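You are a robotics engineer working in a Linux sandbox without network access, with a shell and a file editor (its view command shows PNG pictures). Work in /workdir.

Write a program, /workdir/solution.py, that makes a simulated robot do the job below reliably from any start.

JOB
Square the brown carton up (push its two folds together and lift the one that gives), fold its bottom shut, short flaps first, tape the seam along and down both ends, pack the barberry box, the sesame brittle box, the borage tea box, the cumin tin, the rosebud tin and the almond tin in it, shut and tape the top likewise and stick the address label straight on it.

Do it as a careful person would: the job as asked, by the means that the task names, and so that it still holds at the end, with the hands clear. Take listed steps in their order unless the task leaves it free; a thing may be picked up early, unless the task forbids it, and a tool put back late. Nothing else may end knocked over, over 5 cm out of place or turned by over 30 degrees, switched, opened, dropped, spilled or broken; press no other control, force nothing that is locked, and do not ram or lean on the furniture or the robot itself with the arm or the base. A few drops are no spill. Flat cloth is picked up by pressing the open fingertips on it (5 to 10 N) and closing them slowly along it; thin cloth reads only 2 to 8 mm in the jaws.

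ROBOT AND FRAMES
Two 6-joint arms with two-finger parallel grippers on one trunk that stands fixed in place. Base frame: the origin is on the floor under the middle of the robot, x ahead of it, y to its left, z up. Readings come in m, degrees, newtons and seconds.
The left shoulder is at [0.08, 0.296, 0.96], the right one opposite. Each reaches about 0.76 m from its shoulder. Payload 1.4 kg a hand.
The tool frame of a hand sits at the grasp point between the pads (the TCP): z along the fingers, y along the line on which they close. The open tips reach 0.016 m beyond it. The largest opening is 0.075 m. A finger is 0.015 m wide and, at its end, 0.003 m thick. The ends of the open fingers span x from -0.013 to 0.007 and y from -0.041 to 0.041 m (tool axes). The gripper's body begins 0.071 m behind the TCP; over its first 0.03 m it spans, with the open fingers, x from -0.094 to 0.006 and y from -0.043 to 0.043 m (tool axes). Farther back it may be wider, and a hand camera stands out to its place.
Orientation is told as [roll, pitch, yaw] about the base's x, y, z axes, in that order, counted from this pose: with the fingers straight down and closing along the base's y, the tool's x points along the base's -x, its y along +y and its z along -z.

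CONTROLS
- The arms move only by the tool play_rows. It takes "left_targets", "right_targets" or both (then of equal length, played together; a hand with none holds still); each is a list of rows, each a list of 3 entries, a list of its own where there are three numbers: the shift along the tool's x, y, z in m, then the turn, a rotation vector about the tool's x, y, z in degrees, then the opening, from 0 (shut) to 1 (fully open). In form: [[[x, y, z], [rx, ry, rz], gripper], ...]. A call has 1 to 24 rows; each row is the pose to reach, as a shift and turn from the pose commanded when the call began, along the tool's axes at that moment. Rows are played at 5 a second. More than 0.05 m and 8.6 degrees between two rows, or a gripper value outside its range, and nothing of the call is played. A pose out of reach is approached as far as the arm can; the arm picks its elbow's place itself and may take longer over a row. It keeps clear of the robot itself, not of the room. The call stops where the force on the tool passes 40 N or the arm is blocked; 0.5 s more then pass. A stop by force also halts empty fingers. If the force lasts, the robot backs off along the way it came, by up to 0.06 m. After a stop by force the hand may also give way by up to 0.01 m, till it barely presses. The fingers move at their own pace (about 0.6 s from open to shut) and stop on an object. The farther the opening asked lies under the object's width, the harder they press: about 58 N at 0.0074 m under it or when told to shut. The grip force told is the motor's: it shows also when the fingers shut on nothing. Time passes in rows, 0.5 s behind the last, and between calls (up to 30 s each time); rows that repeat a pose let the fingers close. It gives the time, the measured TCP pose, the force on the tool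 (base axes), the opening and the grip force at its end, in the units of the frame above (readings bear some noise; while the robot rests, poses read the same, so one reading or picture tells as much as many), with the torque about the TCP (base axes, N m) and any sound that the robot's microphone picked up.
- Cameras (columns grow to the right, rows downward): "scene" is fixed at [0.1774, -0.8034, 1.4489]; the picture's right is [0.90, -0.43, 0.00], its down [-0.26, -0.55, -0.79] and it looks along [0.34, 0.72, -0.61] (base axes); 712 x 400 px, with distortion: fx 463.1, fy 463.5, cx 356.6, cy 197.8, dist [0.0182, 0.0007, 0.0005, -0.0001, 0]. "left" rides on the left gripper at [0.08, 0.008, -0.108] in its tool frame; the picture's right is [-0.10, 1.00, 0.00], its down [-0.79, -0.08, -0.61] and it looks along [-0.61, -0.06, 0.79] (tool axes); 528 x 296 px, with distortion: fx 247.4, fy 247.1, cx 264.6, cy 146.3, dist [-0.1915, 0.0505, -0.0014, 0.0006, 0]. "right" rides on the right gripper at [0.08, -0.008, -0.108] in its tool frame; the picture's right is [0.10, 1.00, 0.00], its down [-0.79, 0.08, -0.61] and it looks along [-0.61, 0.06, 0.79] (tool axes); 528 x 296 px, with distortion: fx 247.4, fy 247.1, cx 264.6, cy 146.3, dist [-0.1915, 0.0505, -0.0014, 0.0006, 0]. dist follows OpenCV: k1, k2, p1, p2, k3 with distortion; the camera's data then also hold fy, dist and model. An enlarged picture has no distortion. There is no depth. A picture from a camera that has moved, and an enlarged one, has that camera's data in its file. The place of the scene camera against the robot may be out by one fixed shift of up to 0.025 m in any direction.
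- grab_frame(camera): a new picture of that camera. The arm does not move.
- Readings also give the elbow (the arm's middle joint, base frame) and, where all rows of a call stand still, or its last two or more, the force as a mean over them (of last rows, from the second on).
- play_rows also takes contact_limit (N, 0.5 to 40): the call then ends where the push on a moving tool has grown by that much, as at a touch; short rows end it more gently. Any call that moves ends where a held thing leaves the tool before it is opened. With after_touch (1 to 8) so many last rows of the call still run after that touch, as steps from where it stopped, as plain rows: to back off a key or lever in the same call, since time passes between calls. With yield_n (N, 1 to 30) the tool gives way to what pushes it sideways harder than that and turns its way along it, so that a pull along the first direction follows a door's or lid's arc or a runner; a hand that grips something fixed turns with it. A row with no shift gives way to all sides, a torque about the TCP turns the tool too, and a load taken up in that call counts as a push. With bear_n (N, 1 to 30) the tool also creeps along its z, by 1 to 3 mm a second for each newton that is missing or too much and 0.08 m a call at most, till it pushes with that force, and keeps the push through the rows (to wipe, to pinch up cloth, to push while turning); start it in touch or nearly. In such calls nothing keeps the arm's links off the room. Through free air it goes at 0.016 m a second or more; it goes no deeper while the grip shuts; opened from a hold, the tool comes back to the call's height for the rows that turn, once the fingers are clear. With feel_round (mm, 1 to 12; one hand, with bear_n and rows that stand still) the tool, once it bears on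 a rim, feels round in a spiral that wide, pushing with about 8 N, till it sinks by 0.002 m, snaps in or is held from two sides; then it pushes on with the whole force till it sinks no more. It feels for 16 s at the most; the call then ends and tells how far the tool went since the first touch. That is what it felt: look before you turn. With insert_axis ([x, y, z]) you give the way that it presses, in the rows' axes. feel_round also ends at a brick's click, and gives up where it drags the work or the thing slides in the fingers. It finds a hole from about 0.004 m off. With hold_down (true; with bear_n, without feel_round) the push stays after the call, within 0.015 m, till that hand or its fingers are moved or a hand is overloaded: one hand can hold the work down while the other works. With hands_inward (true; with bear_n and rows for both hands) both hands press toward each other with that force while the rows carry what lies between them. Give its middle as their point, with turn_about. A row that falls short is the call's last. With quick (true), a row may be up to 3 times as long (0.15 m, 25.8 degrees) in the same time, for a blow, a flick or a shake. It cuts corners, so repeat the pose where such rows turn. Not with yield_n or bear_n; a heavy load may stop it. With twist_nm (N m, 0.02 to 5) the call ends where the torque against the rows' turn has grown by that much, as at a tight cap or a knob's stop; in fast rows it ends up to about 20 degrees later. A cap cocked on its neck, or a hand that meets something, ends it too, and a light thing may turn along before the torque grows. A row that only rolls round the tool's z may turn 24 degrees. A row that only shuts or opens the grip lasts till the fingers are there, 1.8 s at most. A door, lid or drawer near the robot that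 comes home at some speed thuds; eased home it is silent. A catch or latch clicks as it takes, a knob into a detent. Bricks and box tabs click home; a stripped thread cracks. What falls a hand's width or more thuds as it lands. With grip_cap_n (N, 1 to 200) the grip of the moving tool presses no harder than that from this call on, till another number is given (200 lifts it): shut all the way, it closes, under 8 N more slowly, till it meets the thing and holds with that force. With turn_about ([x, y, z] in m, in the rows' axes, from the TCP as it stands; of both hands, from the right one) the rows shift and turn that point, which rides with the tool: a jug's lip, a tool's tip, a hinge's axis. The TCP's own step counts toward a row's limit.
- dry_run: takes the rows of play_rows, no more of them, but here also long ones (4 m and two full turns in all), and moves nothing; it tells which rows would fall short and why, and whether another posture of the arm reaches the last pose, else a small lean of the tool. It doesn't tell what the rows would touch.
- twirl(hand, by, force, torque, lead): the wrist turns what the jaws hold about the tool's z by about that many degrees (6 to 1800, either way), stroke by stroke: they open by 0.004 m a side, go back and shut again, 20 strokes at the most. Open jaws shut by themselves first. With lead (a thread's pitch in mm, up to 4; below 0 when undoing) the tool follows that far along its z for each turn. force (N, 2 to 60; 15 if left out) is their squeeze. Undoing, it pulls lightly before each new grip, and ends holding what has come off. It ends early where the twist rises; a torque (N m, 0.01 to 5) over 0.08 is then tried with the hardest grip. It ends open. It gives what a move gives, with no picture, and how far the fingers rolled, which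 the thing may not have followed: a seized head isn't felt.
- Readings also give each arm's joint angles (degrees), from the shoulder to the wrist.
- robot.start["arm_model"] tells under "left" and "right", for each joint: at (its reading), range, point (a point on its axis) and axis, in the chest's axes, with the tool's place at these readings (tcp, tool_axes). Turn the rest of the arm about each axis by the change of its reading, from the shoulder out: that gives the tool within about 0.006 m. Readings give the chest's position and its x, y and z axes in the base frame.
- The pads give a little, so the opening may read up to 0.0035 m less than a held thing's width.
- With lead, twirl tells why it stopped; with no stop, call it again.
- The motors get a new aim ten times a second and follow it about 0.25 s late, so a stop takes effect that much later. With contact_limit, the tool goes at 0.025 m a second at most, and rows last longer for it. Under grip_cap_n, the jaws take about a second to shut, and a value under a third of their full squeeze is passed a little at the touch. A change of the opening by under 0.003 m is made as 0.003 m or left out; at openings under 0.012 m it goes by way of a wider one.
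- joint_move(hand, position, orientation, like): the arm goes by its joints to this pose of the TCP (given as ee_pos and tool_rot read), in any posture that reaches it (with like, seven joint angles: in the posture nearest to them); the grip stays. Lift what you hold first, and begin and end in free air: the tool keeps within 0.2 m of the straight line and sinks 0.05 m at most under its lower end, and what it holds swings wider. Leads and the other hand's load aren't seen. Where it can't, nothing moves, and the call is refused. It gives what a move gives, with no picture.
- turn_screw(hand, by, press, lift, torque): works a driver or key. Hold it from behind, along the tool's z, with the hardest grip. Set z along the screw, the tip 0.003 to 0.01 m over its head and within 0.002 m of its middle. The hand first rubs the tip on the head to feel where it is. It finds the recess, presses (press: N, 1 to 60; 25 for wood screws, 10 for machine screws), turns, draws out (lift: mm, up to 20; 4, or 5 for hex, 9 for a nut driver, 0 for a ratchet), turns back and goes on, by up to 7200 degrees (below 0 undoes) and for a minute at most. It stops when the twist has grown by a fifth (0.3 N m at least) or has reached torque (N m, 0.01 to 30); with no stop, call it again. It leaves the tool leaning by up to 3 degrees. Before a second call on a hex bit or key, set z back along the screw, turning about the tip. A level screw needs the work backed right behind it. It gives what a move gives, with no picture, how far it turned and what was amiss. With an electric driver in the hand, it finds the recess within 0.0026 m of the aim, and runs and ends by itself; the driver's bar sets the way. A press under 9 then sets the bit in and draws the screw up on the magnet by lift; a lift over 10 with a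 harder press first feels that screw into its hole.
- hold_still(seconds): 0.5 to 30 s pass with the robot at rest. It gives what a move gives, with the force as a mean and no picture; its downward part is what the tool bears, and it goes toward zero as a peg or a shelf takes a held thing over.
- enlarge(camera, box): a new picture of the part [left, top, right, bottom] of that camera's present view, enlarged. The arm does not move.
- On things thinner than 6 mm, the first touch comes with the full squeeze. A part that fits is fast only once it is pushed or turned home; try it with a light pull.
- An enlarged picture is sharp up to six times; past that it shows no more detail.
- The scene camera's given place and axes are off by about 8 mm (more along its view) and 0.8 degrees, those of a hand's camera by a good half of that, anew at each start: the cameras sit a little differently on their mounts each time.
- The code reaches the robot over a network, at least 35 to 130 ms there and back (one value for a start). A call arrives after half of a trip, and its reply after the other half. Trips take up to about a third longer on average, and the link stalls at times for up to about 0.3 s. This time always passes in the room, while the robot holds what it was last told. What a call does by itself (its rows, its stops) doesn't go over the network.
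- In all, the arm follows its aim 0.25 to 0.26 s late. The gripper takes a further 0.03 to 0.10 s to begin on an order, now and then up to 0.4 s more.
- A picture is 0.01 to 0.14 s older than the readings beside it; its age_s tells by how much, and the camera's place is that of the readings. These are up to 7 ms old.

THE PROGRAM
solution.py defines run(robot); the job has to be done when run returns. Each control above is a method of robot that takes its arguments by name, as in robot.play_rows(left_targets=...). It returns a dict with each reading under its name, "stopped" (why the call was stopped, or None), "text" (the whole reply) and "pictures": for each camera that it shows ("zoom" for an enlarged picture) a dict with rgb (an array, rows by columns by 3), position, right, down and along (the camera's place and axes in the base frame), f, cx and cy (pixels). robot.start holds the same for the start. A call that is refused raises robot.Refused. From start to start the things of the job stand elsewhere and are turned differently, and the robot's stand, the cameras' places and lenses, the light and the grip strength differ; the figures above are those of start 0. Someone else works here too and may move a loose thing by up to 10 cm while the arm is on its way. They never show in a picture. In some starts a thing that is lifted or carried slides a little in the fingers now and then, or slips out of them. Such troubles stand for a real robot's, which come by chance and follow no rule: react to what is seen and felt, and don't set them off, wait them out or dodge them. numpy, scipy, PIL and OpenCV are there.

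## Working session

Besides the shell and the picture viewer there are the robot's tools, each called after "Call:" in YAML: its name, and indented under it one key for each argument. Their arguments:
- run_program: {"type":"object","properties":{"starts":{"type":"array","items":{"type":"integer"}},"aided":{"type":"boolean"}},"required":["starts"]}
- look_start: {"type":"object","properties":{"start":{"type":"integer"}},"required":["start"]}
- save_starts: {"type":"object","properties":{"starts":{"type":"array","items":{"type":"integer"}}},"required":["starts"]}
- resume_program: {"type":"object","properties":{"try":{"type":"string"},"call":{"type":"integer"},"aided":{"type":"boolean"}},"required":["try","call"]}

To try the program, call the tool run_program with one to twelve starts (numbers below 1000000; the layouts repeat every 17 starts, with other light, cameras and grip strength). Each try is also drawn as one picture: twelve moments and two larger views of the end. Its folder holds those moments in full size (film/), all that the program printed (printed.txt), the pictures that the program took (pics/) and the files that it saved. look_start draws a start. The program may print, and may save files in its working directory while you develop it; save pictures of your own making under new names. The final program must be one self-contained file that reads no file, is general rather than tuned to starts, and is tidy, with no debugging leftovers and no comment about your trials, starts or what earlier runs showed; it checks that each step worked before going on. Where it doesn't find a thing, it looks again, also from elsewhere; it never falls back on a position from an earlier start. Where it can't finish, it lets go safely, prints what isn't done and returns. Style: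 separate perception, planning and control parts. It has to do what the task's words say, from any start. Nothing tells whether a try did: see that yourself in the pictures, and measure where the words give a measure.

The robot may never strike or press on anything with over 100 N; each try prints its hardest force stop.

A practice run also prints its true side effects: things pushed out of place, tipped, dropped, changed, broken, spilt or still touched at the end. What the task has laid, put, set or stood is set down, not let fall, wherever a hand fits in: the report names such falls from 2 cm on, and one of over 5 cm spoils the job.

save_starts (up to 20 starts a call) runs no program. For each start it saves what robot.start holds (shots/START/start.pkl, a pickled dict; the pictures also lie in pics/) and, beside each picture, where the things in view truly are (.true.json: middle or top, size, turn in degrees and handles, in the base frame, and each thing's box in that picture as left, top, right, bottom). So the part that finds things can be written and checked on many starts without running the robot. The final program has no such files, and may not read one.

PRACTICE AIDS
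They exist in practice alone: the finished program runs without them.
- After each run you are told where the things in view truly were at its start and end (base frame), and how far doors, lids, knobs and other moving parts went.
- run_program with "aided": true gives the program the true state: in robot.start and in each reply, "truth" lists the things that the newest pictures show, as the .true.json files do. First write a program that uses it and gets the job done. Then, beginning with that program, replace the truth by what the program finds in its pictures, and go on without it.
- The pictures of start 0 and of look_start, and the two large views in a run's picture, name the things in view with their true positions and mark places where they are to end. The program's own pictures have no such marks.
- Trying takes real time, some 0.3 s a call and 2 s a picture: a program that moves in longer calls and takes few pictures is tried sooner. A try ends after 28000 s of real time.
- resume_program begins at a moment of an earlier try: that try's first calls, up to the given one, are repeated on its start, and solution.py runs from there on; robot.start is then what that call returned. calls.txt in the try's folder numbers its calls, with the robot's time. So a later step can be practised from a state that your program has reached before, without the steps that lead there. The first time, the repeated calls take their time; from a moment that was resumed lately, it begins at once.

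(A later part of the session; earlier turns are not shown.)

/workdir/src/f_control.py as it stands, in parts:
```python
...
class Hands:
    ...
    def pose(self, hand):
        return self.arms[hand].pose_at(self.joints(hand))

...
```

Call:
run_program:
  starts: [4,6,8,12,13,14,10,0,5,1,3,7]
  aided: true

```text
start 4: the program ran to its end; ended at 2333 s after 1222 calls; force stops 0; side effects: none; picture: runs/092_start4/film.png
truly, at the start (base frame, m): brown carton middle [0.376, 0.088, 0.742], turned -84.0 degrees; barberry box middle [0.3, 0.323, 0.758], turned -156.0 degrees; brown carton inside top [0.331, 0.084, 0.818], turned -84.0 degrees; sesame brittle box middle [0.568, 0.303, 0.755], turned 111.0 degrees; borage tea box middle [0.444, 0.316, 0.76], turned -10.0 degrees; cumin tin middle [0.292, 0.475, 0.759], turned -97.0 degrees; rosebud tin middle [0.445, 0.412, 0.76], turned 98.0 degrees; almond tin middle [0.435, 0.549, 0.76], turned 152.0 degrees; address label middle [0.455, -0.415, 0.815], turned -97.0 degrees; brown carton back bottom flap middle [0.302, -0.07, 0.751], turned to 0.0 degrees (shut 90.0, open 0.0); brown carton front bottom flap middle [0.287, 0.079, 0.742], turned to 0.0 degrees (shut 90.0, open 0.0); brown carton left bottom flap middle [0.288, 0.115, 0.748], turned to 0.0 degrees (shut 90.0, open 0.0); brown carton back wall middle [0.39, -0.061, 0.751], turned to 178.0 degrees (shut 90.0, open 0.0); brown carton left wall middle [0.372, 0.123, 0.748], turned to 2.0 degrees (shut 90.0, open 0.0); brown carton back top flap middle [0.479, -0.053, 0.751], turned to 0.0 degrees (shut 90.0, open 0.0); brown carton front top flap middle [0.464, 0.097, 0.742], turned to 0.0 degrees (shut 90.0, open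 0.0)
truly, at the end (base frame, m): brown carton middle [0.487, -0.01, 0.792], turned -155.0 degrees; address label middle [0.446, 0.085, 0.845], turned -65.0 degrees
truly, parts that move: brown carton back bottom flap turns from 90 (shut) to 0 (open) degrees: 0 at the start, -9.3 to 90.3 on the way, 90 at the end; brown carton front bottom flap turns from 90 (shut) to 0 (open) degrees: 0 at the start, -3.4 to 90.3 on the way, 90 at the end; brown carton left bottom flap turns from 90 (shut) to 0 (open) degrees: 0 at the start, -0.3 to 147.6 on the way, 89.7 at the end; brown carton back wall turns from 90 (shut) to 0 (open) degrees: 178 at the start, 71.6 to 178 on the way, 90.4 at the end; brown carton left wall turns from 90 (shut) to 0 (open) degrees: 2 at the start, 2 to 108.4 on the way, 89.6 at the end; brown carton back top flap turns from 90 (shut) to 0 (open) degrees: 0 at the start, -3.6 to 90.3 on the way, 90.3 at the end; brown carton front top flap turns from 90 (shut) to 0 (open) degrees: 0 at the start, -1.5 to 90.3 on the way, 90.2 at the end; brown carton left top flap turns from 90 (shut) to 0 (open) degrees: 0 at the start, -1.4 to 132.3 on the way, 90 at the end
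Trying to pack the almond tin: the almond tin is not to be seen.
Trying to shut and tape the top: the tape does not cover the seam.
Trying to shut and tape the top: the tape does not cover the seam.

start 6: the program ran to its end; ended at 1857 s after 1002 calls; force stops 0; side effects: none; picture: runs/092_start6/film.png
truly, at the start (base frame, m): barberry box middle [0.369, 0.366, 0.758], turned 66.0 degrees; brown carton inside top [0.46, 0.075, 0.818], turned -90.0 degrees; sesame brittle box middle [0.515, 0.295, 0.755], turned -95.0 degrees; borage tea box middle [0.499, 0.433, 0.76], turned 177.0 degrees; cumin tin middle [0.647, 0.305, 0.759], turned -107.0 degrees; rosebud tin middle [0.677, 0.17, 0.76], turned -102.0 degrees; almond tin middle [0.714, 0.412, 0.76], turned 141.0 degrees; address label middle [0.56, -0.44, 0.815], turned -90.0 degrees; brown carton back bottom flap middle [0.416, -0.075, 0.751], turned to 0.0 degrees (shut 90.0, open 0.0); brown carton right bottom flap middle [0.42, -0.11, 0.744], turned to -0.0 degrees (shut 90.0, open 0.0); brown carton front bottom flap middle [0.416, 0.075, 0.742], turned to 0.0 degrees (shut 90.0, open 0.0); brown carton left bottom flap middle [0.42, 0.11, 0.748], turned to 0.0 degrees (shut 90.0, open 0.0); brown carton back wall middle [0.505, -0.075, 0.751], turned to 178.0 degrees (shut 90.0, open 0.0); brown carton right wall middle [0.505, -0.11, 0.744], turned to 2.0 degrees (shut 90.0, open 0.0); brown carton left wall middle [0.505, 0.11, 0.748], turned to 2.0 degrees (shut 90.0, open 0.0); brown carton back top flap middle [0.594, -0.075, 0.751], turned to 0.0 degrees (shut 90.0, open 0.0)
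truly, at the end (base frame, m): brown carton middle [0.49, -0.01, 0.792], turned -155.0 degrees; address label middle [0.446, 0.084, 0.845], turned -66.0 degrees
truly, parts that move: brown carton back bottom flap turns from 90 (shut) to 0 (open) degrees: 0 at the start, -8.6 to 90.3 on the way, 90 at the end; brown carton right bottom flap turns from 90 (shut) to 0 (open) degrees: -0 at the start, -1 to 145.2 on the way, 89.7 at the end; brown carton front bottom flap turns from 90 (shut) to 0 (open) degrees: 0 at the start, -1.7 to 90.3 on the way, 90 at the end; brown carton left bottom flap turns from 90 (shut) to 0 (open) degrees: 0 at the start, -0.2 to 146.5 on the way, 89.7 at the end; brown carton back wall turns from 90 (shut) to 0 (open) degrees: 178 at the start, 67.1 to 178 on the way, 90.2 at the end; brown carton right wall turns from 90 (shut) to 0 (open) degrees: 2 at the start, 2 to 112.9 on the way, 89.8 at the end; brown carton left wall turns from 90 (shut) to 0 (open) degrees: 2 at the start, 2 to 112.9 on the way, 89.8 at the end; brown carton back top flap turns from 90 (shut) to 0 (open) degrees: 0 at the start, -4 to 90.3 on the way, 90.3 at the end

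start 8: the program ran to its end; ended at 2093 s after 1136 calls; force stops 0; side effects: sesame brittle box was let fall 3 cm into its place; picture: runs/092_start8/film.png
truly, at the start (base frame, m): barberry box middle [0.636, 0.499, 0.758], turned 174.0 degrees; brown carton inside top [0.46, 0.125, 0.818], turned -90.0 degrees; sesame brittle box middle [0.562, 0.327, 0.755], turned 147.0 degrees; borage tea box middle [0.673, 0.249, 0.76], turned -111.0 degrees; cumin tin middle [0.375, 0.496, 0.759], turned -49.0 degrees; rosebud tin middle [0.394, 0.415, 0.76], turned -14.0 degrees; almond tin middle [0.702, 0.408, 0.76], turned -156.0 degrees; address label middle [0.56, -0.39, 0.815], turned -90.0 degrees; brown carton back bottom flap middle [0.416, -0.025, 0.751], turned to 0.0 degrees (shut 90.0, open 0.0); brown carton right bottom flap middle [0.42, -0.06, 0.744], turned to -0.0 degrees (shut 90.0, open 0.0); brown carton left bottom flap middle [0.42, 0.16, 0.748], turned to 0.0 degrees (shut 90.0, open 0.0); brown carton front bottom flap middle [0.416, 0.125, 0.742], turned to 0.0 degrees (shut 90.0, open 0.0); brown carton back wall middle [0.505, -0.025, 0.751], turned to 178.0 degrees (shut 90.0, open 0.0); brown carton right wall middle [0.505, -0.06, 0.744], turned to 2.0 degrees (shut 90.0, open 0.0); brown carton left wall middle [0.505, 0.16, 0.748], turned to 2.0 degrees (shut 90.0, open 0.0); brown carton back top flap middle [0.594, -0.025, 0.751], turned to 0.0 degrees (shut 90.0, open 0.0)
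truly, at the end (base frame, m): brown carton middle [0.492, -0.003, 0.792], turned -151.0 degrees; sesame brittle box middle [0.505, 0.434, 0.755], turned 98.0 degrees; address label middle [0.443, 0.084, 0.845], turned -62.0 degrees
truly, parts that move: brown carton back bottom flap turns from 90 (shut) to 0 (open) degrees: 0 at the start, -9.1 to 90.3 on the way, 90 at the end; brown carton right bottom flap turns from 90 (shut) to 0 (open) degrees: -0 at the start, -1.1 to 147.9 on the way, 89.7 at the end; brown carton left bottom flap turns from 90 (shut) to 0 (open) degrees: 0 at the start, -0.3 to 147.1 on the way, 89.7 at the end; brown carton front bottom flap turns from 90 (shut) to 0 (open) degrees: 0 at the start, -1.8 to 90.3 on the way, 90 at the end; brown carton back wall turns from 90 (shut) to 0 (open) degrees: 178 at the start, 68.1 to 178 on the way, 90.2 at the end; brown carton right wall turns from 90 (shut) to 0 (open) degrees: 2 at the start, 2 to 111.9 on the way, 89.8 at the end; brown carton left wall turns from 90 (shut) to 0 (open) degrees: 2 at the start, 2 to 111.9 on the way, 89.8 at the end; brown carton back top flap turns from 90 (shut) to 0 (open) degrees: 0 at the start, -4.2 to 90.3 on the way, 90.3 at the end
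Trying to make room: the sesame brittle box does not stay in place.
Trying to pack the sesame brittle box: a move ended early (stopped in row 5 (left hand): the held thing left the tool; the commanded pose is now the measured one).
Trying to pack the sesame brittle box: a move ended early (stopped in row 5 (left hand): the held thing left the tool; the commanded pose is now the measured one).
Trying to pack the almond tin: the almond tin does not stay in place.

start 12: the program ran to its end; ended at 1885 s after 1031 calls; force stops 0; side effects: none; picture: runs/092_start12/film.png
truly, at the start (base frame, m): brown carton middle [0.505, 0.125, 0.742], turned -90.0 degrees; barberry box middle [0.381, 0.286, 0.758], turned -171.0 degrees; brown carton inside top [0.46, 0.125, 0.818], turned -90.0 degrees; sesame brittle box middle [0.723, 0.37, 0.755], turned 120.0 degrees; borage tea box middle [0.692, 0.161, 0.76], turned -44.0 degrees; cumin tin middle [0.59, 0.45, 0.759], turned 136.0 degrees; rosebud tin middle [0.519, 0.317, 0.76], turned 61.0 degrees; almond tin middle [0.685, 0.52, 0.76], turned 73.0 degrees; address label middle [0.56, -0.39, 0.815], turned -90.0 degrees; brown carton back bottom flap middle [0.416, -0.025, 0.751], turned to 0.0 degrees (shut 90.0, open 0.0); brown carton front bottom flap middle [0.416, 0.125, 0.742], turned to 0.0 degrees (shut 90.0, open 0.0); brown carton back wall middle [0.505, -0.025, 0.751], turned to 178.0 degrees (shut 90.0, open 0.0); brown carton left bottom flap middle [0.42, 0.16, 0.748], turned to 0.0 degrees (shut 90.0, open 0.0); brown carton left wall middle [0.505, 0.16, 0.748], turned to 2.0 degrees (shut 90.0, open 0.0); brown carton back top flap middle [0.594, -0.025, 0.751], turned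 to 0.0 degrees (shut 90.0, open 0.0); red tape gun middle [0.518, -0.236, 0.769], turned 2.0 degrees
truly, at the end (base frame, m): brown carton middle [0.491, -0.005, 0.792], turned -156.0 degrees; address label middle [0.448, 0.088, 0.845], turned -66.0 degrees
truly, parts that move: brown carton back bottom flap turns from 90 (shut) to 0 (open) degrees: 0 at the start, -7.9 to 90.3 on the way, 90 at the end; brown carton front bottom flap turns from 90 (shut) to 0 (open) degrees: 0 at the start, -1.5 to 90.3 on the way, 90 at the end; brown carton back wall turns from 90 (shut) to 0 (open) degrees: 178 at the start, 72.2 to 178 on the way, 90.2 at the end; brown carton left bottom flap turns from 90 (shut) to 0 (open) degrees: 0 at the start, -0.4 to 144.9 on the way, 89.7 at the end; brown carton left wall turns from 90 (shut) to 0 (open) degrees: 2 at the start, 2 to 107.8 on the way, 89.8 at the end; brown carton back top flap turns from 90 (shut) to 0 (open) degrees: 0 at the start, -4.4 to 90.3 on the way, 90.3 at the end; brown carton left top flap turns from 90 (shut) to 0 (open) degrees: 0 at the start, -1.4 to 132.3 on the way, 90 at the end; brown carton front top flap turns from 90 (shut) to 0 (open) degrees: 0 at the start, -0.3 to 90.3 on the way, 90.2 at the end

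start 13: the program ran to its end; ended at 1957 s after 1052 calls; force stops 0; side effects: none; picture: runs/092_start13/film.png
truly, at the start (base frame, m): brown carton middle [0.398, 0.084, 0.742], turned -90.0 degrees; barberry box middle [0.627, 0.404, 0.758], turned -34.0 degrees; brown carton inside top [0.353, 0.084, 0.818], turned -90.0 degrees; sesame brittle box middle [0.387, 0.292, 0.755], turned 38.0 degrees; borage tea box middle [0.587, 0.266, 0.76], turned -62.0 degrees; cumin tin middle [0.424, 0.397, 0.759], turned -56.0 degrees; rosebud tin middle [0.282, 0.316, 0.76], turned 137.0 degrees; almond tin middle [0.305, 0.409, 0.76], turned -60.0 degrees; address label middle [0.558, -0.449, 0.815], turned -81.0 degrees; brown carton back bottom flap middle [0.308, -0.065, 0.751], turned to 0.0 degrees (shut 90.0, open 0.0); brown carton right bottom flap middle [0.311, -0.1, 0.744], turned to -0.0 degrees (shut 90.0, open 0.0); brown carton front bottom flap middle [0.309, 0.085, 0.742], turned to 0.0 degrees (shut 90.0, open 0.0); brown carton left bottom flap middle [0.313, 0.12, 0.748], turned to 0.0 degrees (shut 90.0, open 0.0); brown carton back wall middle [0.397, -0.066, 0.751], turned to 178.0 degrees (shut 90.0, open 0.0); brown carton right wall middle [0.396, -0.101, 0.744], turned to 2.0 degrees (shut 90.0, open 0.0); brown carton left wall middle [0.398, 0.119, 0.748], turned to 2.0 degrees (shut 90.0, open 0.0)
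truly, at the end (base frame, m): brown carton middle [0.479, -0.009, 0.792], turned -156.0 degrees; address label middle [0.437, 0.084, 0.845], turned -66.0 degrees
truly, parts that move: brown carton back bottom flap turns from 90 (shut) to 0 (open) degrees: 0 at the start, -11 to 90.3 on the way, 90 at the end; brown carton right bottom flap turns from 90 (shut) to 0 (open) degrees: -0 at the start, -1.1 to 144.6 on the way, 89.7 at the end; brown carton front bottom flap turns from 90 (shut) to 0 (open) degrees: 0 at the start, -1.8 to 90.3 on the way, 90 at the end; brown carton left bottom flap turns from 90 (shut) to 0 (open) degrees: 0 at the start, -0.2 to 149.4 on the way, 89.7 at the end; brown carton back wall turns from 90 (shut) to 0 (open) degrees: 178 at the start, 69.2 to 178 on the way, 90.2 at the end; brown carton right wall turns from 90 (shut) to 0 (open) degrees: 2 at the start, 2 to 110.8 on the way, 89.8 at the end; brown carton left wall turns from 90 (shut) to 0 (open) degrees: 2 at the start, 2 to 110.8 on the way, 89.8 at the end; brown carton left top flap turns from 90 (shut) to 0 (open) degrees: 0 at the start, -1.4 to 132.3 on the way, 90 at the end
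Trying to make room: a move ended early (stopped in row 5 (left hand): the held thing left the tool; the commanded pose is now the measured one).
Trying to shut and tape the bottom: a move ended early (stopped in row 1 (right hand): the held thing left the tool; the commanded pose is now the measured one).

start 14: the program ran to its end; ended at 1836 s after 979 calls; force stops 0; side effects: pc carton is still touched; picture: runs/092_start14/film.png
truly, at the start (base frame, m): brown carton middle [0.405, -0.025, 0.742], turned -90.0 degrees; barberry box middle [0.292, 0.157, 0.758], turned 9.0 degrees; brown carton inside top [0.36, -0.025, 0.818], turned -90.0 degrees; sesame brittle box middle [0.461, 0.211, 0.755], turned 145.0 degrees; borage tea box middle [0.593, -0.113, 0.76], turned 27.0 degrees; cumin tin middle [0.298, 0.381, 0.759], turned -84.0 degrees; rosebud tin middle [0.259, 0.279, 0.76], turned 131.0 degrees; almond tin middle [0.62, 0.273, 0.76], turned -130.0 degrees; address label middle [0.46, -0.54, 0.815], turned -90.0 degrees; brown carton back bottom flap middle [0.316, -0.175, 0.751], turned to 0.0 degrees (shut 90.0, open 0.0); brown carton front bottom flap middle [0.316, -0.025, 0.742], turned to 0.0 degrees (shut 90.0, open 0.0); brown carton left bottom flap middle [0.32, 0.01, 0.748], turned to 0.0 degrees (shut 90.0, open 0.0); brown carton back wall middle [0.405, -0.175, 0.751], turned to 178.0 degrees (shut 90.0, open 0.0); brown carton left wall middle [0.405, 0.01, 0.748], turned to 2.0 degrees (shut 90.0, open 0.0); brown carton right bottom flap middle [0.32, -0.21, 0.744], turned to -0.0 degrees (shut 90.0, open 0.0); brown carton right wall middle [0.405, -0.21, 0.744], turned to 2.0 degrees (shut 90.0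, open 0.0)
truly, at the end (base frame, m): brown carton middle [0.233, 0.135, 0.792], turned 130.0 degrees; address label middle [0.46, -0.54, 0.815], turned -90.0 degrees; brown carton right top flap middle [0.243, 0.241, 0.839], turned to 89.7 degrees (shut 90.0, open 0.0); brown carton right wall middle [0.218, 0.271, 0.792], turned to 89.6 degrees (shut 90.0, open 0.0); brown carton back top flap middle [0.32, 0.211, 0.843], turned to 89.6 degrees (shut 90.0, open 0.0); red tape gun middle [0.32, -0.459, 0.769], turned 53.0 degrees; brown carton back wall middle [0.349, 0.235, 0.793], turned to 90.4 degrees (shut 90.0, open 0.0); brown carton front top flap middle [0.262, 0.16, 0.843], turned to 89.6 degrees (shut 90.0, open 0.0); brown carton left top flap middle [0.338, 0.129, 0.839], turned to 89.7 degrees (shut 90.0, open 0.0)
truly, parts that move: brown carton back bottom flap turns from 90 (shut) to 0 (open) degrees: 0 at the start, -9.5 to 90.3 on the way, 89.9 at the end; brown carton front bottom flap turns from 90 (shut) to 0 (open) degrees: 0 at the start, -2.2 to 90.3 on the way, 90 at the end; brown carton left bottom flap turns from 90 (shut) to 0 (open) degrees: 0 at the start, -0.2 to 148.3 on the way, 89.7 at the end; brown carton back wall turns from 90 (shut) to 0 (open) degrees: 178 at the start, 67.6 to 178 on the way, 90.4 at the end; brown carton left wall turns from 90 (shut) to 0 (open) degrees: 2 at the start, 2 to 112.4 on the way, 89.6 at the end; brown carton right bottom flap turns from 90 (shut) to 0 (open) degrees: -0 at the start, -0.3 to 147.2 on the way, 89.7 at the end; brown carton right wall turns from 90 (shut) to 0 (open) degrees: 2 at the start, 2 to 112.4 on the way, 89.6 at the end; brown carton left top flap turns from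 90 (shut) to 0 (open) degrees: 0 at the start, -1.4 to 132.3 on the way, 89.7 at the end
Trying to shut and tape the top: the tape does not stick.
Trying to shut and tape the top: the tape does not stick on an end wall.
Trying to shut and tape the top: the carton is not as it should be.
Trying to shut and tape the top: the carton is not as it should be.

start 10: the program ran to its end; ended at 1828 s after 960 calls; force stops 0; side effects: none; picture: runs/092_start10/film.png
truly, at the start (base frame, m): brown carton middle [0.426, 0.104, 0.742], turned -123.0 degrees; barberry box middle [0.369, 0.377, 0.758], turned 9.0 degrees; brown carton inside top [0.389, 0.128, 0.818], turned -123.0 degrees; sesame brittle box middle [0.523, 0.414, 0.755], turned 91.0 degrees; borage tea box middle [0.475, 0.597, 0.76], turned -83.0 degrees; cumin tin middle [0.525, 0.301, 0.759], turned 38.0 degrees; rosebud tin middle [0.445, 0.486, 0.76], turned 18.0 degrees; almond tin middle [0.265, 0.408, 0.76], turned 158.0 degrees; address label middle [0.574, -0.398, 0.815], turned -104.0 degrees; brown carton back bottom flap middle [0.269, 0.027, 0.751], turned to 0.0 degrees (shut 90.0, open 0.0); brown carton right bottom flap middle [0.253, -0.004, 0.744], turned to -0.0 degrees (shut 90.0, open 0.0); brown carton back wall middle [0.344, -0.021, 0.751], turned to 178.0 degrees (shut 90.0, open 0.0); brown carton front bottom flap middle [0.352, 0.153, 0.742], turned to 0.0 degrees (shut 90.0, open 0.0); brown carton back top flap middle [0.418, -0.07, 0.751], turned to 0.0 degrees (shut 90.0, open 0.0); brown carton left bottom flap middle [0.374, 0.18, 0.748], turned to 0.0 degrees (shut 90.0, open 0.0); brown carton left wall middle [0.445, 0.133, 0.748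], turned to 2.0 degrees (shut 90.0, open 0.0)
truly, at the end (base frame, m): brown carton middle [0.494, -0.013, 0.792], turned -153.0 degrees; address label middle [0.447, 0.078, 0.845], turned -63.0 degrees
truly, parts that move: brown carton back bottom flap turns from 90 (shut) to 0 (open) degrees: 0 at the start, -8.6 to 90.3 on the way, 90 at the end; brown carton right bottom flap turns from 90 (shut) to 0 (open) degrees: -0 at the start, -0.3 to 149 on the way, 89.7 at the end; brown carton back wall turns from 90 (shut) to 0 (open) degrees: 178 at the start, 70 to 178 on the way, 90.1 at the end; brown carton front bottom flap turns from 90 (shut) to 0 (open) degrees: 0 at the start, -1.5 to 90.3 on the way, 90 at the end; brown carton back top flap turns from 90 (shut) to 0 (open) degrees: 0 at the start, -4.2 to 90.3 on the way, 90.3 at the end; brown carton left bottom flap turns from 90 (shut) to 0 (open) degrees: 0 at the start, 0 to 151.5 on the way, 89.7 at the end; brown carton left wall turns from 90 (shut) to 0 (open) degrees: 2 at the start, 2 to 110 on the way, 89.9 at the end; brown carton left top flap turns from 90 (shut) to 0 (open) degrees: 0 at the start, -1.4 to 132.2 on the way, 90 at the end
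Trying to pack the barberry box: the left hand cannot reach where it is needed.

start 0: the program ran to its end; ended at 1948 s after 1045 calls; force stops 0; side effects: none; picture: runs/092_start0/film.png
truly, at the start (base frame, m): brown carton middle [0.444, 0.068, 0.742], turned -88.0 degrees; barberry box middle [0.397, 0.281, 0.758], turned -3.0 degrees; brown carton inside top [0.399, 0.067, 0.818], turned -88.0 degrees; sesame brittle box middle [0.693, 0.408, 0.755], turned -106.0 degrees; borage tea box middle [0.676, 0.06, 0.76], turned 10.0 degrees; cumin tin middle [0.393, 0.407, 0.759], turned -2.0 degrees; rosebud tin middle [0.495, 0.242, 0.76], turned 177.0 degrees; almond tin middle [0.61, 0.235, 0.76], turned 11.0 degrees; address label middle [0.479, -0.459, 0.815], turned -127.0 degrees; brown carton back bottom flap middle [0.361, -0.085, 0.751], turned to 0.0 degrees (shut 90.0, open 0.0); brown carton right bottom flap middle [0.366, -0.12, 0.744], turned to -0.0 degrees (shut 90.0, open 0.0); brown carton front bottom flap middle [0.355, 0.065, 0.742], turned to 0.0 degrees (shut 90.0, open 0.0); brown carton left bottom flap middle [0.357, 0.1, 0.748], turned to 0.0 degrees (shut 90.0, open 0.0); brown carton back wall middle [0.45, -0.081, 0.751], turned to 178.0 degrees (shut 90.0, open 0.0); brown carton left wall middle [0.442, 0.103, 0.748], turned to 2.0 degrees (shut 90.0, open 0.0); brown carton right wall middle [0.451, -0.117, 0.744], turned to 2.0 degrees (shut 90.0, open 0.0)
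truly, at the end (base frame, m): brown carton middle [0.492, -0.005, 0.792], turned -155.0 degrees; address label middle [0.451, 0.089, 0.845], turned -66.0 degrees
truly, parts that move: brown carton back bottom flap turns from 90 (shut) to 0 (open) degrees: 0 at the start, -10.2 to 90.3 on the way, 90 at the end; brown carton right bottom flap turns from 90 (shut) to 0 (open) degrees: -0 at the start, -0.7 to 145.9 on the way, 89.7 at the end; brown carton front bottom flap turns from 90 (shut) to 0 (open) degrees: 0 at the start, -1.5 to 90.3 on the way, 90 at the end; brown carton left bottom flap turns from 90 (shut) to 0 (open) degrees: 0 at the start, -0.9 to 147 on the way, 89.7 at the end; brown carton back wall turns from 90 (shut) to 0 (open) degrees: 178 at the start, 69.1 to 178 on the way, 90.2 at the end; brown carton left wall turns from 90 (shut) to 0 (open) degrees: 2 at the start, 2 to 110.9 on the way, 89.8 at the end; brown carton right wall turns from 90 (shut) to 0 (open) degrees: 2 at the start, 2 to 110.9 on the way, 89.8 at the end; brown carton left top flap turns from 90 (shut) to 0 (open) degrees: 0 at the start, -1.4 to 132.2 on the way, 90 at the end
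Trying to pack the sesame brittle box: a move ended early (stopped in row 18 (left hand): the held thing left the tool; the commanded pose is now the measured one).

start 5: the program ran to its end; ended at 1799 s after 1003 calls; force stops 0; side effects: sesame brittle box was let fall 2 cm into its place; picture: runs/092_start5/film.png
truly, at the start (base frame, m): brown carton middle [0.435, 0.019, 0.742], turned -64.0 degrees; barberry box middle [0.387, 0.226, 0.758], turned 142.0 degrees; brown carton inside top [0.394, 0.0, 0.818], turned -64.0 degrees; sesame brittle box middle [0.701, 0.415, 0.755], turned -48.0 degrees; borage tea box middle [0.638, 0.234, 0.76], turned -117.0 degrees; cumin tin middle [0.559, 0.392, 0.759], turned 42.0 degrees; rosebud tin middle [0.434, 0.407, 0.76], turned 132.0 degrees; almond tin middle [0.498, 0.28, 0.76], turned 104.0 degrees; address label middle [0.511, -0.507, 0.815], turned -116.0 degrees; brown carton left bottom flap middle [0.343, 0.013, 0.748], turned to 0.0 degrees (shut 90.0, open 0.0); brown carton front bottom flap middle [0.355, -0.02, 0.742], turned to 0.0 degrees (shut 90.0, open 0.0); brown carton left wall middle [0.419, 0.051, 0.748], turned to 2.0 degrees (shut 90.0, open 0.0); brown carton back bottom flap middle [0.421, -0.154, 0.751], turned to 0.0 degrees (shut 90.0, open 0.0); brown carton back wall middle [0.5, -0.115, 0.751], turned to 178.0 degrees (shut 90.0, open 0.0); brown carton left top flap middle [0.495, 0.088, 0.748], turned to 0.0 degrees (shut 90.0, open 0.0); brown carton front top flap middle [0.514, 0.058, 0.742], turned to 0.0 degrees (shut 90.0, open 0.0)
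truly, at the end (base frame, m): brown carton middle [0.487, -0.011, 0.792], turned -156.0 degrees; address label middle [0.448, 0.083, 0.845], turned -67.0 degrees
truly, parts that move: brown carton left bottom flap turns from 90 (shut) to 0 (open) degrees: 0 at the start, -0.8 to 149.5 on the way, 89.7 at the end; brown carton front bottom flap turns from 90 (shut) to 0 (open) degrees: 0 at the start, -1.4 to 90.3 on the way, 90 at the end; brown carton left wall turns from 90 (shut) to 0 (open) degrees: 2 at the start, 2 to 109.7 on the way, 89.8 at the end; brown carton back bottom flap turns from 90 (shut) to 0 (open) degrees: 0 at the start, -8.8 to 90.3 on the way, 90 at the end; brown carton back wall turns from 90 (shut) to 0 (open) degrees: 178 at the start, 70.3 to 178 on the way, 90.2 at the end; brown carton left top flap turns from 90 (shut) to 0 (open) degrees: 0 at the start, -1.4 to 132.3 on the way, 90 at the end; brown carton front top flap turns from 90 (shut) to 0 (open) degrees: 0 at the start, -1.6 to 90.3 on the way, 90.2 at the end; brown carton back top flap turns from 90 (shut) to 0 (open) degrees: 0 at the start, -4.6 to 90.3 on the way, 90.3 at the end

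start 1: the program ran to its end; ended at 1817 s after 1018 calls; force stops 0; side effects: none; picture: runs/092_start1/film.png
truly, at the start (base frame, m): brown carton middle [0.505, 0.025, 0.742], turned -90.0 degrees; barberry box middle [0.354, 0.188, 0.758], turned 74.0 degrees; brown carton inside top [0.46, 0.025, 0.818], turned -90.0 degrees; sesame brittle box middle [0.693, 0.108, 0.755], turned 18.0 degrees; borage tea box middle [0.512, 0.234, 0.76], turned -37.0 degrees; cumin tin middle [0.666, 0.256, 0.759], turned 32.0 degrees; rosebud tin middle [0.508, 0.332, 0.76], turned -98.0 degrees; almond tin middle [0.61, 0.396, 0.76], turned 67.0 degrees; address label middle [0.56, -0.49, 0.815], turned -90.0 degrees; brown carton back bottom flap middle [0.416, -0.125, 0.751], turned to 0.0 degrees (shut 90.0, open 0.0); brown carton front bottom flap middle [0.416, 0.025, 0.742], turned to 0.0 degrees (shut 90.0, open 0.0); brown carton right bottom flap middle [0.42, -0.16, 0.744], turned to -0.0 degrees (shut 90.0, open 0.0); brown carton left bottom flap middle [0.42, 0.06, 0.748], turned to 0.0 degrees (shut 90.0, open 0.0); brown carton back wall middle [0.505, -0.125, 0.751], turned to 178.0 degrees (shut 90.0, open 0.0); brown carton right wall middle [0.505, -0.16, 0.744], turned to 2.0 degrees (shut 90.0, open 0.0); brown carton left wall middle [0.505, 0.06, 0.748], turned to 2.0 degrees (shut 90.0, open 0.0)
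truly, at the end (base frame, m): brown carton middle [0.492, -0.003, 0.792], turned -155.0 degrees; address label middle [0.447, 0.091, 0.845], turned -65.0 degrees
truly, parts that move: brown carton back bottom flap turns from 90 (shut) to 0 (open) degrees: 0 at the start, -7.9 to 90.3 on the way, 90 at the end; brown carton front bottom flap turns from 90 (shut) to 0 (open) degrees: 0 at the start, -1.7 to 90.3 on the way, 90 at the end; brown carton right bottom flap turns from 90 (shut) to 0 (open) degrees: -0 at the start, -1.1 to 147 on the way, 89.7 at the end; brown carton left bottom flap turns from 90 (shut) to 0 (open) degrees: 0 at the start, -0.7 to 148.7 on the way, 89.7 at the end; brown carton back wall turns from 90 (shut) to 0 (open) degrees: 178 at the start, 70.3 to 178 on the way, 90.1 at the end; brown carton right wall turns from 90 (shut) to 0 (open) degrees: 2 at the start, 2 to 109.7 on the way, 89.9 at the end; brown carton left wall turns from 90 (shut) to 0 (open) degrees: 2 at the start, 2 to 109.7 on the way, 89.9 at the end; brown carton left top flap turns from 90 (shut) to 0 (open) degrees: 0 at the start, -1.4 to 132.2 on the way, 90 at the end
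Trying to make room: a move ended early (stopped in row 5 (left hand): the held thing left the tool; the commanded pose is now the measured one).
Trying to make room: the left hand cannot reach where it is needed.

start 3: the program ran to its end; ended at 1756 s after 957 calls; force stops 0; side effects: none; picture: runs/092_start3/film.png
truly, at the start (base frame, m): brown carton middle [0.387, 0.019, 0.742], turned -79.0 degrees; barberry box middle [0.517, 0.302, 0.758], turned 75.0 degrees; brown carton inside top [0.344, 0.01, 0.818], turned -79.0 degrees; sesame brittle box middle [0.624, 0.383, 0.755], turned 128.0 degrees; borage tea box middle [0.626, 0.225, 0.76], turned -11.0 degrees; cumin tin middle [0.414, 0.323, 0.759], turned -89.0 degrees; rosebud tin middle [0.397, 0.412, 0.76], turned 39.0 degrees; almond tin middle [0.562, 0.139, 0.76], turned 178.0 degrees; address label middle [0.456, -0.532, 0.815], turned -125.0 degrees; brown carton back bottom flap middle [0.33, -0.146, 0.751], turned to 0.0 degrees (shut 90.0, open 0.0); brown carton front bottom flap middle [0.3, 0.001, 0.742], turned to 0.0 degrees (shut 90.0, open 0.0); brown carton left bottom flap middle [0.297, 0.037, 0.748], turned to 0.0 degrees (shut 90.0, open 0.0); brown carton back wall middle [0.417, -0.128, 0.751], turned to 178.0 degrees (shut 90.0, open 0.0); brown carton left wall middle [0.38, 0.053, 0.748], turned to 2.0 degrees (shut 90.0, open 0.0); brown carton left top flap middle [0.464, 0.07, 0.748], turned to 0.0 degrees (shut 90.0, open 0.0); brown carton back top flap middle [0.504, -0.11, 0.751], turned to 0.0 degrees (shut 90.0, open 0.0)
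truly, at the end (base frame, m): brown carton middle [0.496, -0.01, 0.792], turned -156.0 degrees; address label middle [0.457, 0.084, 0.845], turned -67.0 degrees
truly, parts that move: brown carton back bottom flap turns from 90 (shut) to 0 (open) degrees: 0 at the start, -8.4 to 90.3 on the way, 90 at the end; brown carton front bottom flap turns from 90 (shut) to 0 (open) degrees: 0 at the start, -1.5 to 90.3 on the way, 90 at the end; brown carton left bottom flap turns from 90 (shut) to 0 (open) degrees: 0 at the start, -0.4 to 150.1 on the way, 89.7 at the end; brown carton back wall turns from 90 (shut) to 0 (open) degrees: 178 at the start, 71.8 to 178 on the way, 90.3 at the end; brown carton left wall turns from 90 (shut) to 0 (open) degrees: 2 at the start, 2 to 108.2 on the way, 89.7 at the end; brown carton left top flap turns from 90 (shut) to 0 (open) degrees: 0 at the start, -1.4 to 132.3 on the way, 90 at the end; brown carton back top flap turns from 90 (shut) to 0 (open) degrees: 0 at the start, -4.8 to 90.3 on the way, 90.3 at the end; brown carton front top flap turns from 90 (shut) to 0 (open) degrees: 0 at the start, -0.8 to 90.3 on the way, 90.2 at the end

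start 7: the program ran to its end; ended at 1812 s after 1009 calls; force stops 0; side effects: none; picture: runs/092_start7/film.png
truly, at the start (base frame, m): brown carton middle [0.398, 0.059, 0.742], turned -85.0 degrees; barberry box middle [0.356, 0.477, 0.758], turned -8.0 degrees; brown carton inside top [0.354, 0.055, 0.818], turned -85.0 degrees; sesame brittle box middle [0.415, 0.356, 0.755], turned 69.0 degrees; borage tea box middle [0.56, 0.303, 0.76], turned -118.0 degrees; cumin tin middle [0.378, 0.244, 0.759], turned -31.0 degrees; rosebud tin middle [0.31, 0.385, 0.76], turned -150.0 degrees; almond tin middle [0.579, 0.161, 0.76], turned -130.0 degrees; address label middle [0.409, -0.471, 0.815], turned -84.0 degrees; brown carton front bottom flap middle [0.31, 0.052, 0.742], turned to 0.0 degrees (shut 90.0, open 0.0); brown carton back bottom flap middle [0.322, -0.097, 0.751], turned to 0.0 degrees (shut 90.0, open 0.0); brown carton left bottom flap middle [0.311, 0.087, 0.748], turned to 0.0 degrees (shut 90.0, open 0.0); brown carton right bottom flap middle [0.328, -0.132, 0.744], turned to -0.0 degrees (shut 90.0, open 0.0); brown carton left wall middle [0.396, 0.094, 0.748], turned to 2.0 degrees (shut 90.0, open 0.0); brown carton back wall middle [0.41, -0.09, 0.751], turned to 178.0 degrees (shut 90.0, open 0.0); brown carton right wall middle [0.413, -0.126, 0.744], turned to 2.0 degrees (shut 90.0, open 0.0)
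truly, at the end (base frame, m): brown carton middle [0.495, -0.017, 0.792], turned -155.0 degrees; address label middle [0.451, 0.079, 0.845], turned -65.0 degrees; label feeder middle [0.435, -0.468, 0.777], turned -84.0 degrees
truly, parts that move: brown carton front bottom flap turns from 90 (shut) to 0 (open) degrees: 0 at the start, -1.5 to 90.3 on the way, 90 at the end; brown carton back bottom flap turns from 90 (shut) to 0 (open) degrees: 0 at the start, -7.7 to 90.3 on the way, 90 at the end; brown carton left bottom flap turns from 90 (shut) to 0 (open) degrees: 0 at the start, -0.3 to 148.4 on the way, 89.7 at the end; brown carton right bottom flap turns from 90 (shut) to 0 (open) degrees: -0 at the start, -0.7 to 149.2 on the way, 89.7 at the end; brown carton left wall turns from 90 (shut) to 0 (open) degrees: 2 at the start, 2 to 110.7 on the way, 89.8 at the end; brown carton back wall turns from 90 (shut) to 0 (open) degrees: 178 at the start, 69.3 to 178 on the way, 90.2 at the end; brown carton right wall turns from 90 (shut) to 0 (open) degrees: 2 at the start, 2 to 110.7 on the way, 89.8 at the end; brown carton left top flap turns from 90 (shut) to 0 (open) degrees: 0 at the start, -1.4 to 132.3 on the way, 90 at the end
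Trying to shut and tape the bottom: a move ended early (stopped in row 24 (right hand): the arm was blocked; the commanded pose is now the measured one).
```

```bash
cd /workdir
echo "--- 8"; awk '/== 6/,/== 8/' runs/092_start8/log.txt | cut -c1-200 | head -70
```

```text
--- 8
[515] == 6 pack the sesame brittle box t=980
[515] lead ('left', 'back', 1, 15) 13
[531] FIT (421 80) [-122.3   92.2    2.3   -0.8    1.9    0.9] moved (0.8 0.2) n445 s0.91 err (0.4 -3.4 0.5) -0.3d
[533] SPOT True sesa 2,-1,-0.7d
[535] SPOT True sesa 1,-1,-0.4d
[536] down (2.2 -2.4 -2.1)
[537] SPOT True sesa 1,-2,-0.6d
[542] STOP stopped in row 5 (left hand): the held thing left the tool; the commanded pose is now the measured one
[545] FAIL Trouble('a move ended early (stopped in row 5 (left hand): the held thing left the tool; the commanded pose is now the measured one)') pack:2059>pick:1902>move:1518>play:2918>play:1462>carr
[548] state C(422 86 748) y-122 t90 sh87 b:90,90,90,90 t:-1,1,2,0
[559] FIT (421 81) [-122.5   92.5    2.2   -0.8    2.1    0.8] moved (0.0 0.3) n448 s0.91 err (0.5 -3.0 0.5) -0.5d
[562] inside sesame brittle box 2
[564] SPOT True sesa 3,-3,-0.5d
[566] SPOT True sesa 0,-1,-0.6d
[567] down (0.7 -3.7 -5.3)
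[568] SPOT True sesa -0,-3,-0.6d
[572] STOP stopped in row 5 (left hand): the held thing left the tool; the commanded pose is now the measured one
[575] FAIL Trouble('a move ended early (stopped in row 5 (left hand): the held thing left the tool; the commanded pose is now the measured one)') pack:2059>pick:1902>move:1518>play:2918>play:1462>carr
[578] state C(422 86 748) y-122 t90 sh87 b:90,90,90,90 t:-1,1,2,0
[589] FIT (421 80) [-122.4   92.6    2.2   -0.7    2.2    0.8] moved (0.1 -0.2) n456 s0.90 err (0.7 -3.0 0.5) -0.4d
[592] inside sesame brittle box 3
[593] done 6 C(422 86 748) y-122 t90 sh87 b:90,90,90,90 t:-1,1,2,0
[593] == 7 pack the almond tin t=1128
[596] SPOT True almo 4,-5
[598] SPOT True almo 1,-3
[599] down (0.4 0.8 -3.1)
[600] SPOT False almo 1,-3
[603] SPOT True almo 2,-3
[605] SPOT True almo 2,-3
[606] down (3.3 -0.7 -2.1)
[607] SPOT False almo 2,-3
[610] SPOT True almo 4,-5
[612] SPOT True almo -1,-3
[613] down (3.2 -0.5 -3.0)
[614] SPOT False almo -1,-3
[617] SPOT True almo 2,-3
[619] SPOT True almo 2,-4
[620] down (3.3 -3.3 -1.6)
[621] SPOT False almo 2,-4
[624] SPOT True almo 4,-4
[626] SPOT True almo -0,-3
[627] down (1.2 1.2 -2.2)
[628] SPOT False almo -0,-3
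[631] SPOT True almo 2,-3
[631] FAIL Trouble('the almond tin does not stay in place') pack:2051>fetch:2037>pick:1897
[634] state C(422 86 748) y-122 t90 sh87 b:90,90,90,90 t:-1,1,2,0
[645] FIT (421 80) [-122.4   92.5    3.    -0.8    1.9    0.8] moved (-0.1 -0.0) n437 s0.90 err (0.6 -3.1 0.5) -0.4d
[649] inside almond tin 0
[651] SPOT True almo 3,-5
[653] SPOT True almo -0,-3
[654] down (0.9 0.1 -1.3)
[655] SPOT False almo -0,-3
[658] SPOT True almo 2,-3
[660] SPOT True almo 2,-3
[661] down (1.8 -0.4 -1.8)
[662] SPOT True almo 6,-4
[668] fetch almond tin left 0.747 [0.415 0.3  ] 0.053
[677] SPOT True almo 1,-1
[678] down (-1.0 0.7 -4.1)
[679] SPOT True almo 1,-0
[688] FIT (420 80) [-122.6   92.5    3.    -0.8    1.9    0.8] moved (-0.9 -0.4) n321 s0.89 err (-0.5 -3.8 0.5) -0.6d
[693] packed almond tin (-3.0 2.3 -0.7) 0.053
[696] inside almond tin 14
[697] done 7 C(422 86 748) y-122 t90 sh87 b:90,90,90,90 t:-1,1,2,0
[697] == 8 pack the barberry box t=1311
```

```bash
cd /workdir && echo "--- 14"; awk '/== 12/,0' runs/092_start14/log.txt | grep -v 'fold ' | cut -c1-150 | head -64
```

```text
--- 14
[666] == 12 shut and tape the top t=1257
[673] FIT (420 79) [56.3 92.8  1.5 -0.7  0.2  2. ] moved (0.3 0.4) n495 s0.93 err (6.2 -5.0 0.5) -0.7d
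[684] FIT (425 3.6) [95.2 90.   1.5 -0.7  0.2  2. ] moved (-5.4 3.6) n261 s0.93 err (1.9 -3.4 -0.5) 1.2d
[684] shear 90.016 [0.425 0.004 0.792] 95.185
[695] FIT (426 3.7) [93.5 90.1 75.  -0.4  3.3  1.9] moved (1.1 0.2) n290 s0.89 err (3.9 -0.0 0.5) -1.5d
[720] FIT (458 -3.3) [149.2  90.1  75.   75.    0.2  -0. ] moved (-2.1 -3.3) n349 s0.74 err (4.5 -5.5 -0.5) 0.2d
[732] creased back 64
[738] FIT (461 -3.4) [148.9  90.1  85.   85.1   0.1  33.6] moved (3.4 -0.1) n389 s0.82 err (3.6 -6.4 0.5) -1.1d
[750] creased front 61
[754] FIT (466 1.4) [148.6  90.1  85.   85.   31.3  26.9] moved (4.6 4.8) n453 s0.95 err (3.9 -7.4 0.5) -0.4d
[770] spanned (-3.6 -3.3 -0.4)
[775] FIT (465 3.1) [148.8  90.1  90.   90.   90.   90. ] moved (-0.7 1.7) n343 s0.91 err (3.5 -5.9 0.5) -0.2d
[777] SPOT True tape 2,-7,-1.2d
[779] SPOT True tape 1,-7,-0.9d
[780] down (0.8 2.8 -1.5)
[781] SPOT True tape 0,-6,-1.0d
[788] gun in hand (-0.1 0.2 3.9) 0.452 78 0.876
[789] roll (-138 -45) [0 0 0] (1.4 1.8 -0.4) 
[790] roll (-138 -45) [0 0 0] (0.0 1.2 -0.2) 
[791] gun in hand (0.1 0.5 2.6) 1.35 82 0.901
[792] roll (-126 -45) [0. 6. 0.] (-2.3 0.2 1.1) heard: rip
[793] roll (-126 -36) [0. 6. 0.] (-2.3 0.8 5.2) 
[794] roll (-126 -26) [0. 6. 0.] (-2.5 1.0 4.3) heard: rip
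[795] roll (-126 -17) [0. 6. 0.] (-2.3 1.2 3.2) heard: rip
[796] roll (-126 -8.0) [0. 6. 0.] (-2.3 0.7 1.1) 
[797] gun in hand (-0.7 0.6 -0.5) 2.416 82 0.911
[798] roll (-126 2.0) [0 3 0] (-24 -1.1 -9.8)
[799] roll (-123 12) [0 1 0] (-19 -0.4 -0.6) 
[800] roll (-113 17) [0 0 0] (-0.7 0.9 1.9) 
[801] roll (-102 15) [0 0 1] (5.1 0.7 2.8) heard: rip
[802] gun in hand (-0.9 0.6 -2.5) 3.335 82 0.911
[803] roll (-100 12) [0 0 9] (22 32 46)
[804] roll (-83 12) [0 0 9] (38 30 53) 
[805] roll (-67 12) [0 0 9] (54 30 47) 
[806] roll (-50 12) [0 0 9] (68 30 41) 
[807] roll (-33 12) [0 0 9] (81 31 39) 
[808] roll (-17 12) [0 0 9] (96 32 34) 
[809] roll (0.0 12) [0 0 9] (110 34 32) 
[809] FAIL Trouble('the tape does not stick') close:2592>tape:2568
[812] state C(460 8.0 748) y149 t90 sh87 b:90,90,90,90 t:90,90,90,90
[835] FIT (464 1.7) [147.3  90.1  80.   80.1  46.3  55.2] moved (-1.7 -1.4) n552 s0.92 err (5.1 -6.2 0.5) -0.7d
[835] FIT (463 1.5) [147.3  90.   90.   90.6  91.5  92.5] moved (-1.8 -1.6) n557 s0.97 err (4.8 -6.3 0.5) -0.7d
[842] FIT (464 1.7) [147.3  90.   82.7  83.9  46.7  55.2] moved (0.2 0.2) n551 s0.92 err (5.0 -6.1 0.5) -0.7d
[842] FIT (463 1.5) [147.4  89.9  90.   91.2  91.6  95. ] moved (0.0 0.0) n554 s0.96 err (4.8 -6.3 0.5) -0.6d
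[849] SPOT True tape 2,-6,-0.7d
[851] SPOT True tape 0,-7,-0.9d
[852] down (0.6 2.1 -1.2)
[853] SPOT True tape 0,-7,-1.0d
[862] gun in hand (-0.1 0.4 6.7) 0.108 77 0.875
[863] roll (-138 -45) [0 0 0] (2.6 0.9 -1.5) heard: snap
[864] roll (-138 -45) [0 0 0] (1.5 1.4 1.0) 
[865] gun in hand (-0.5 0.6 5.6) 0.886 81 0.91
[866] roll (-126 -45) [0. 6. 0.] (-3.4 0.7 2.9) heard: rip
[867] roll (-126 -36) [0. 6. 0.] (-3.6 0.7 6.7) 
[868] roll (-126 -26) [0. 6. 0.] (-3.2 0.8 4.2) heard: rip
[869] roll (-126 -17) [0. 6. 0.] (-3.2 1.0 2.3) heard: rip
[870] roll (-126 -8.0) [0. 6. 0.] (-3.4 0.3 1.8) 
[871] gun in hand (-0.5 0.7 3.3) 1.863 81 0.9
[872] roll (-126 2.0) [0 3 0] (-26 5.3 -8.3)
[873] roll (-123 12) [0 1 0] (-14 1.7 -1.8) 
[874] roll (-113 17) [0 0 0] (0.1 -2.0 1.2) 
[875] roll (-102 15) [0 0 1] (4.0 -1.5 4.2) 
[876] gun in hand (-1.3 0.7 1.0) 2.708 75 0.852
[877] roll (-100 12) [0 0 9] (21 32 47) heard: rip
```

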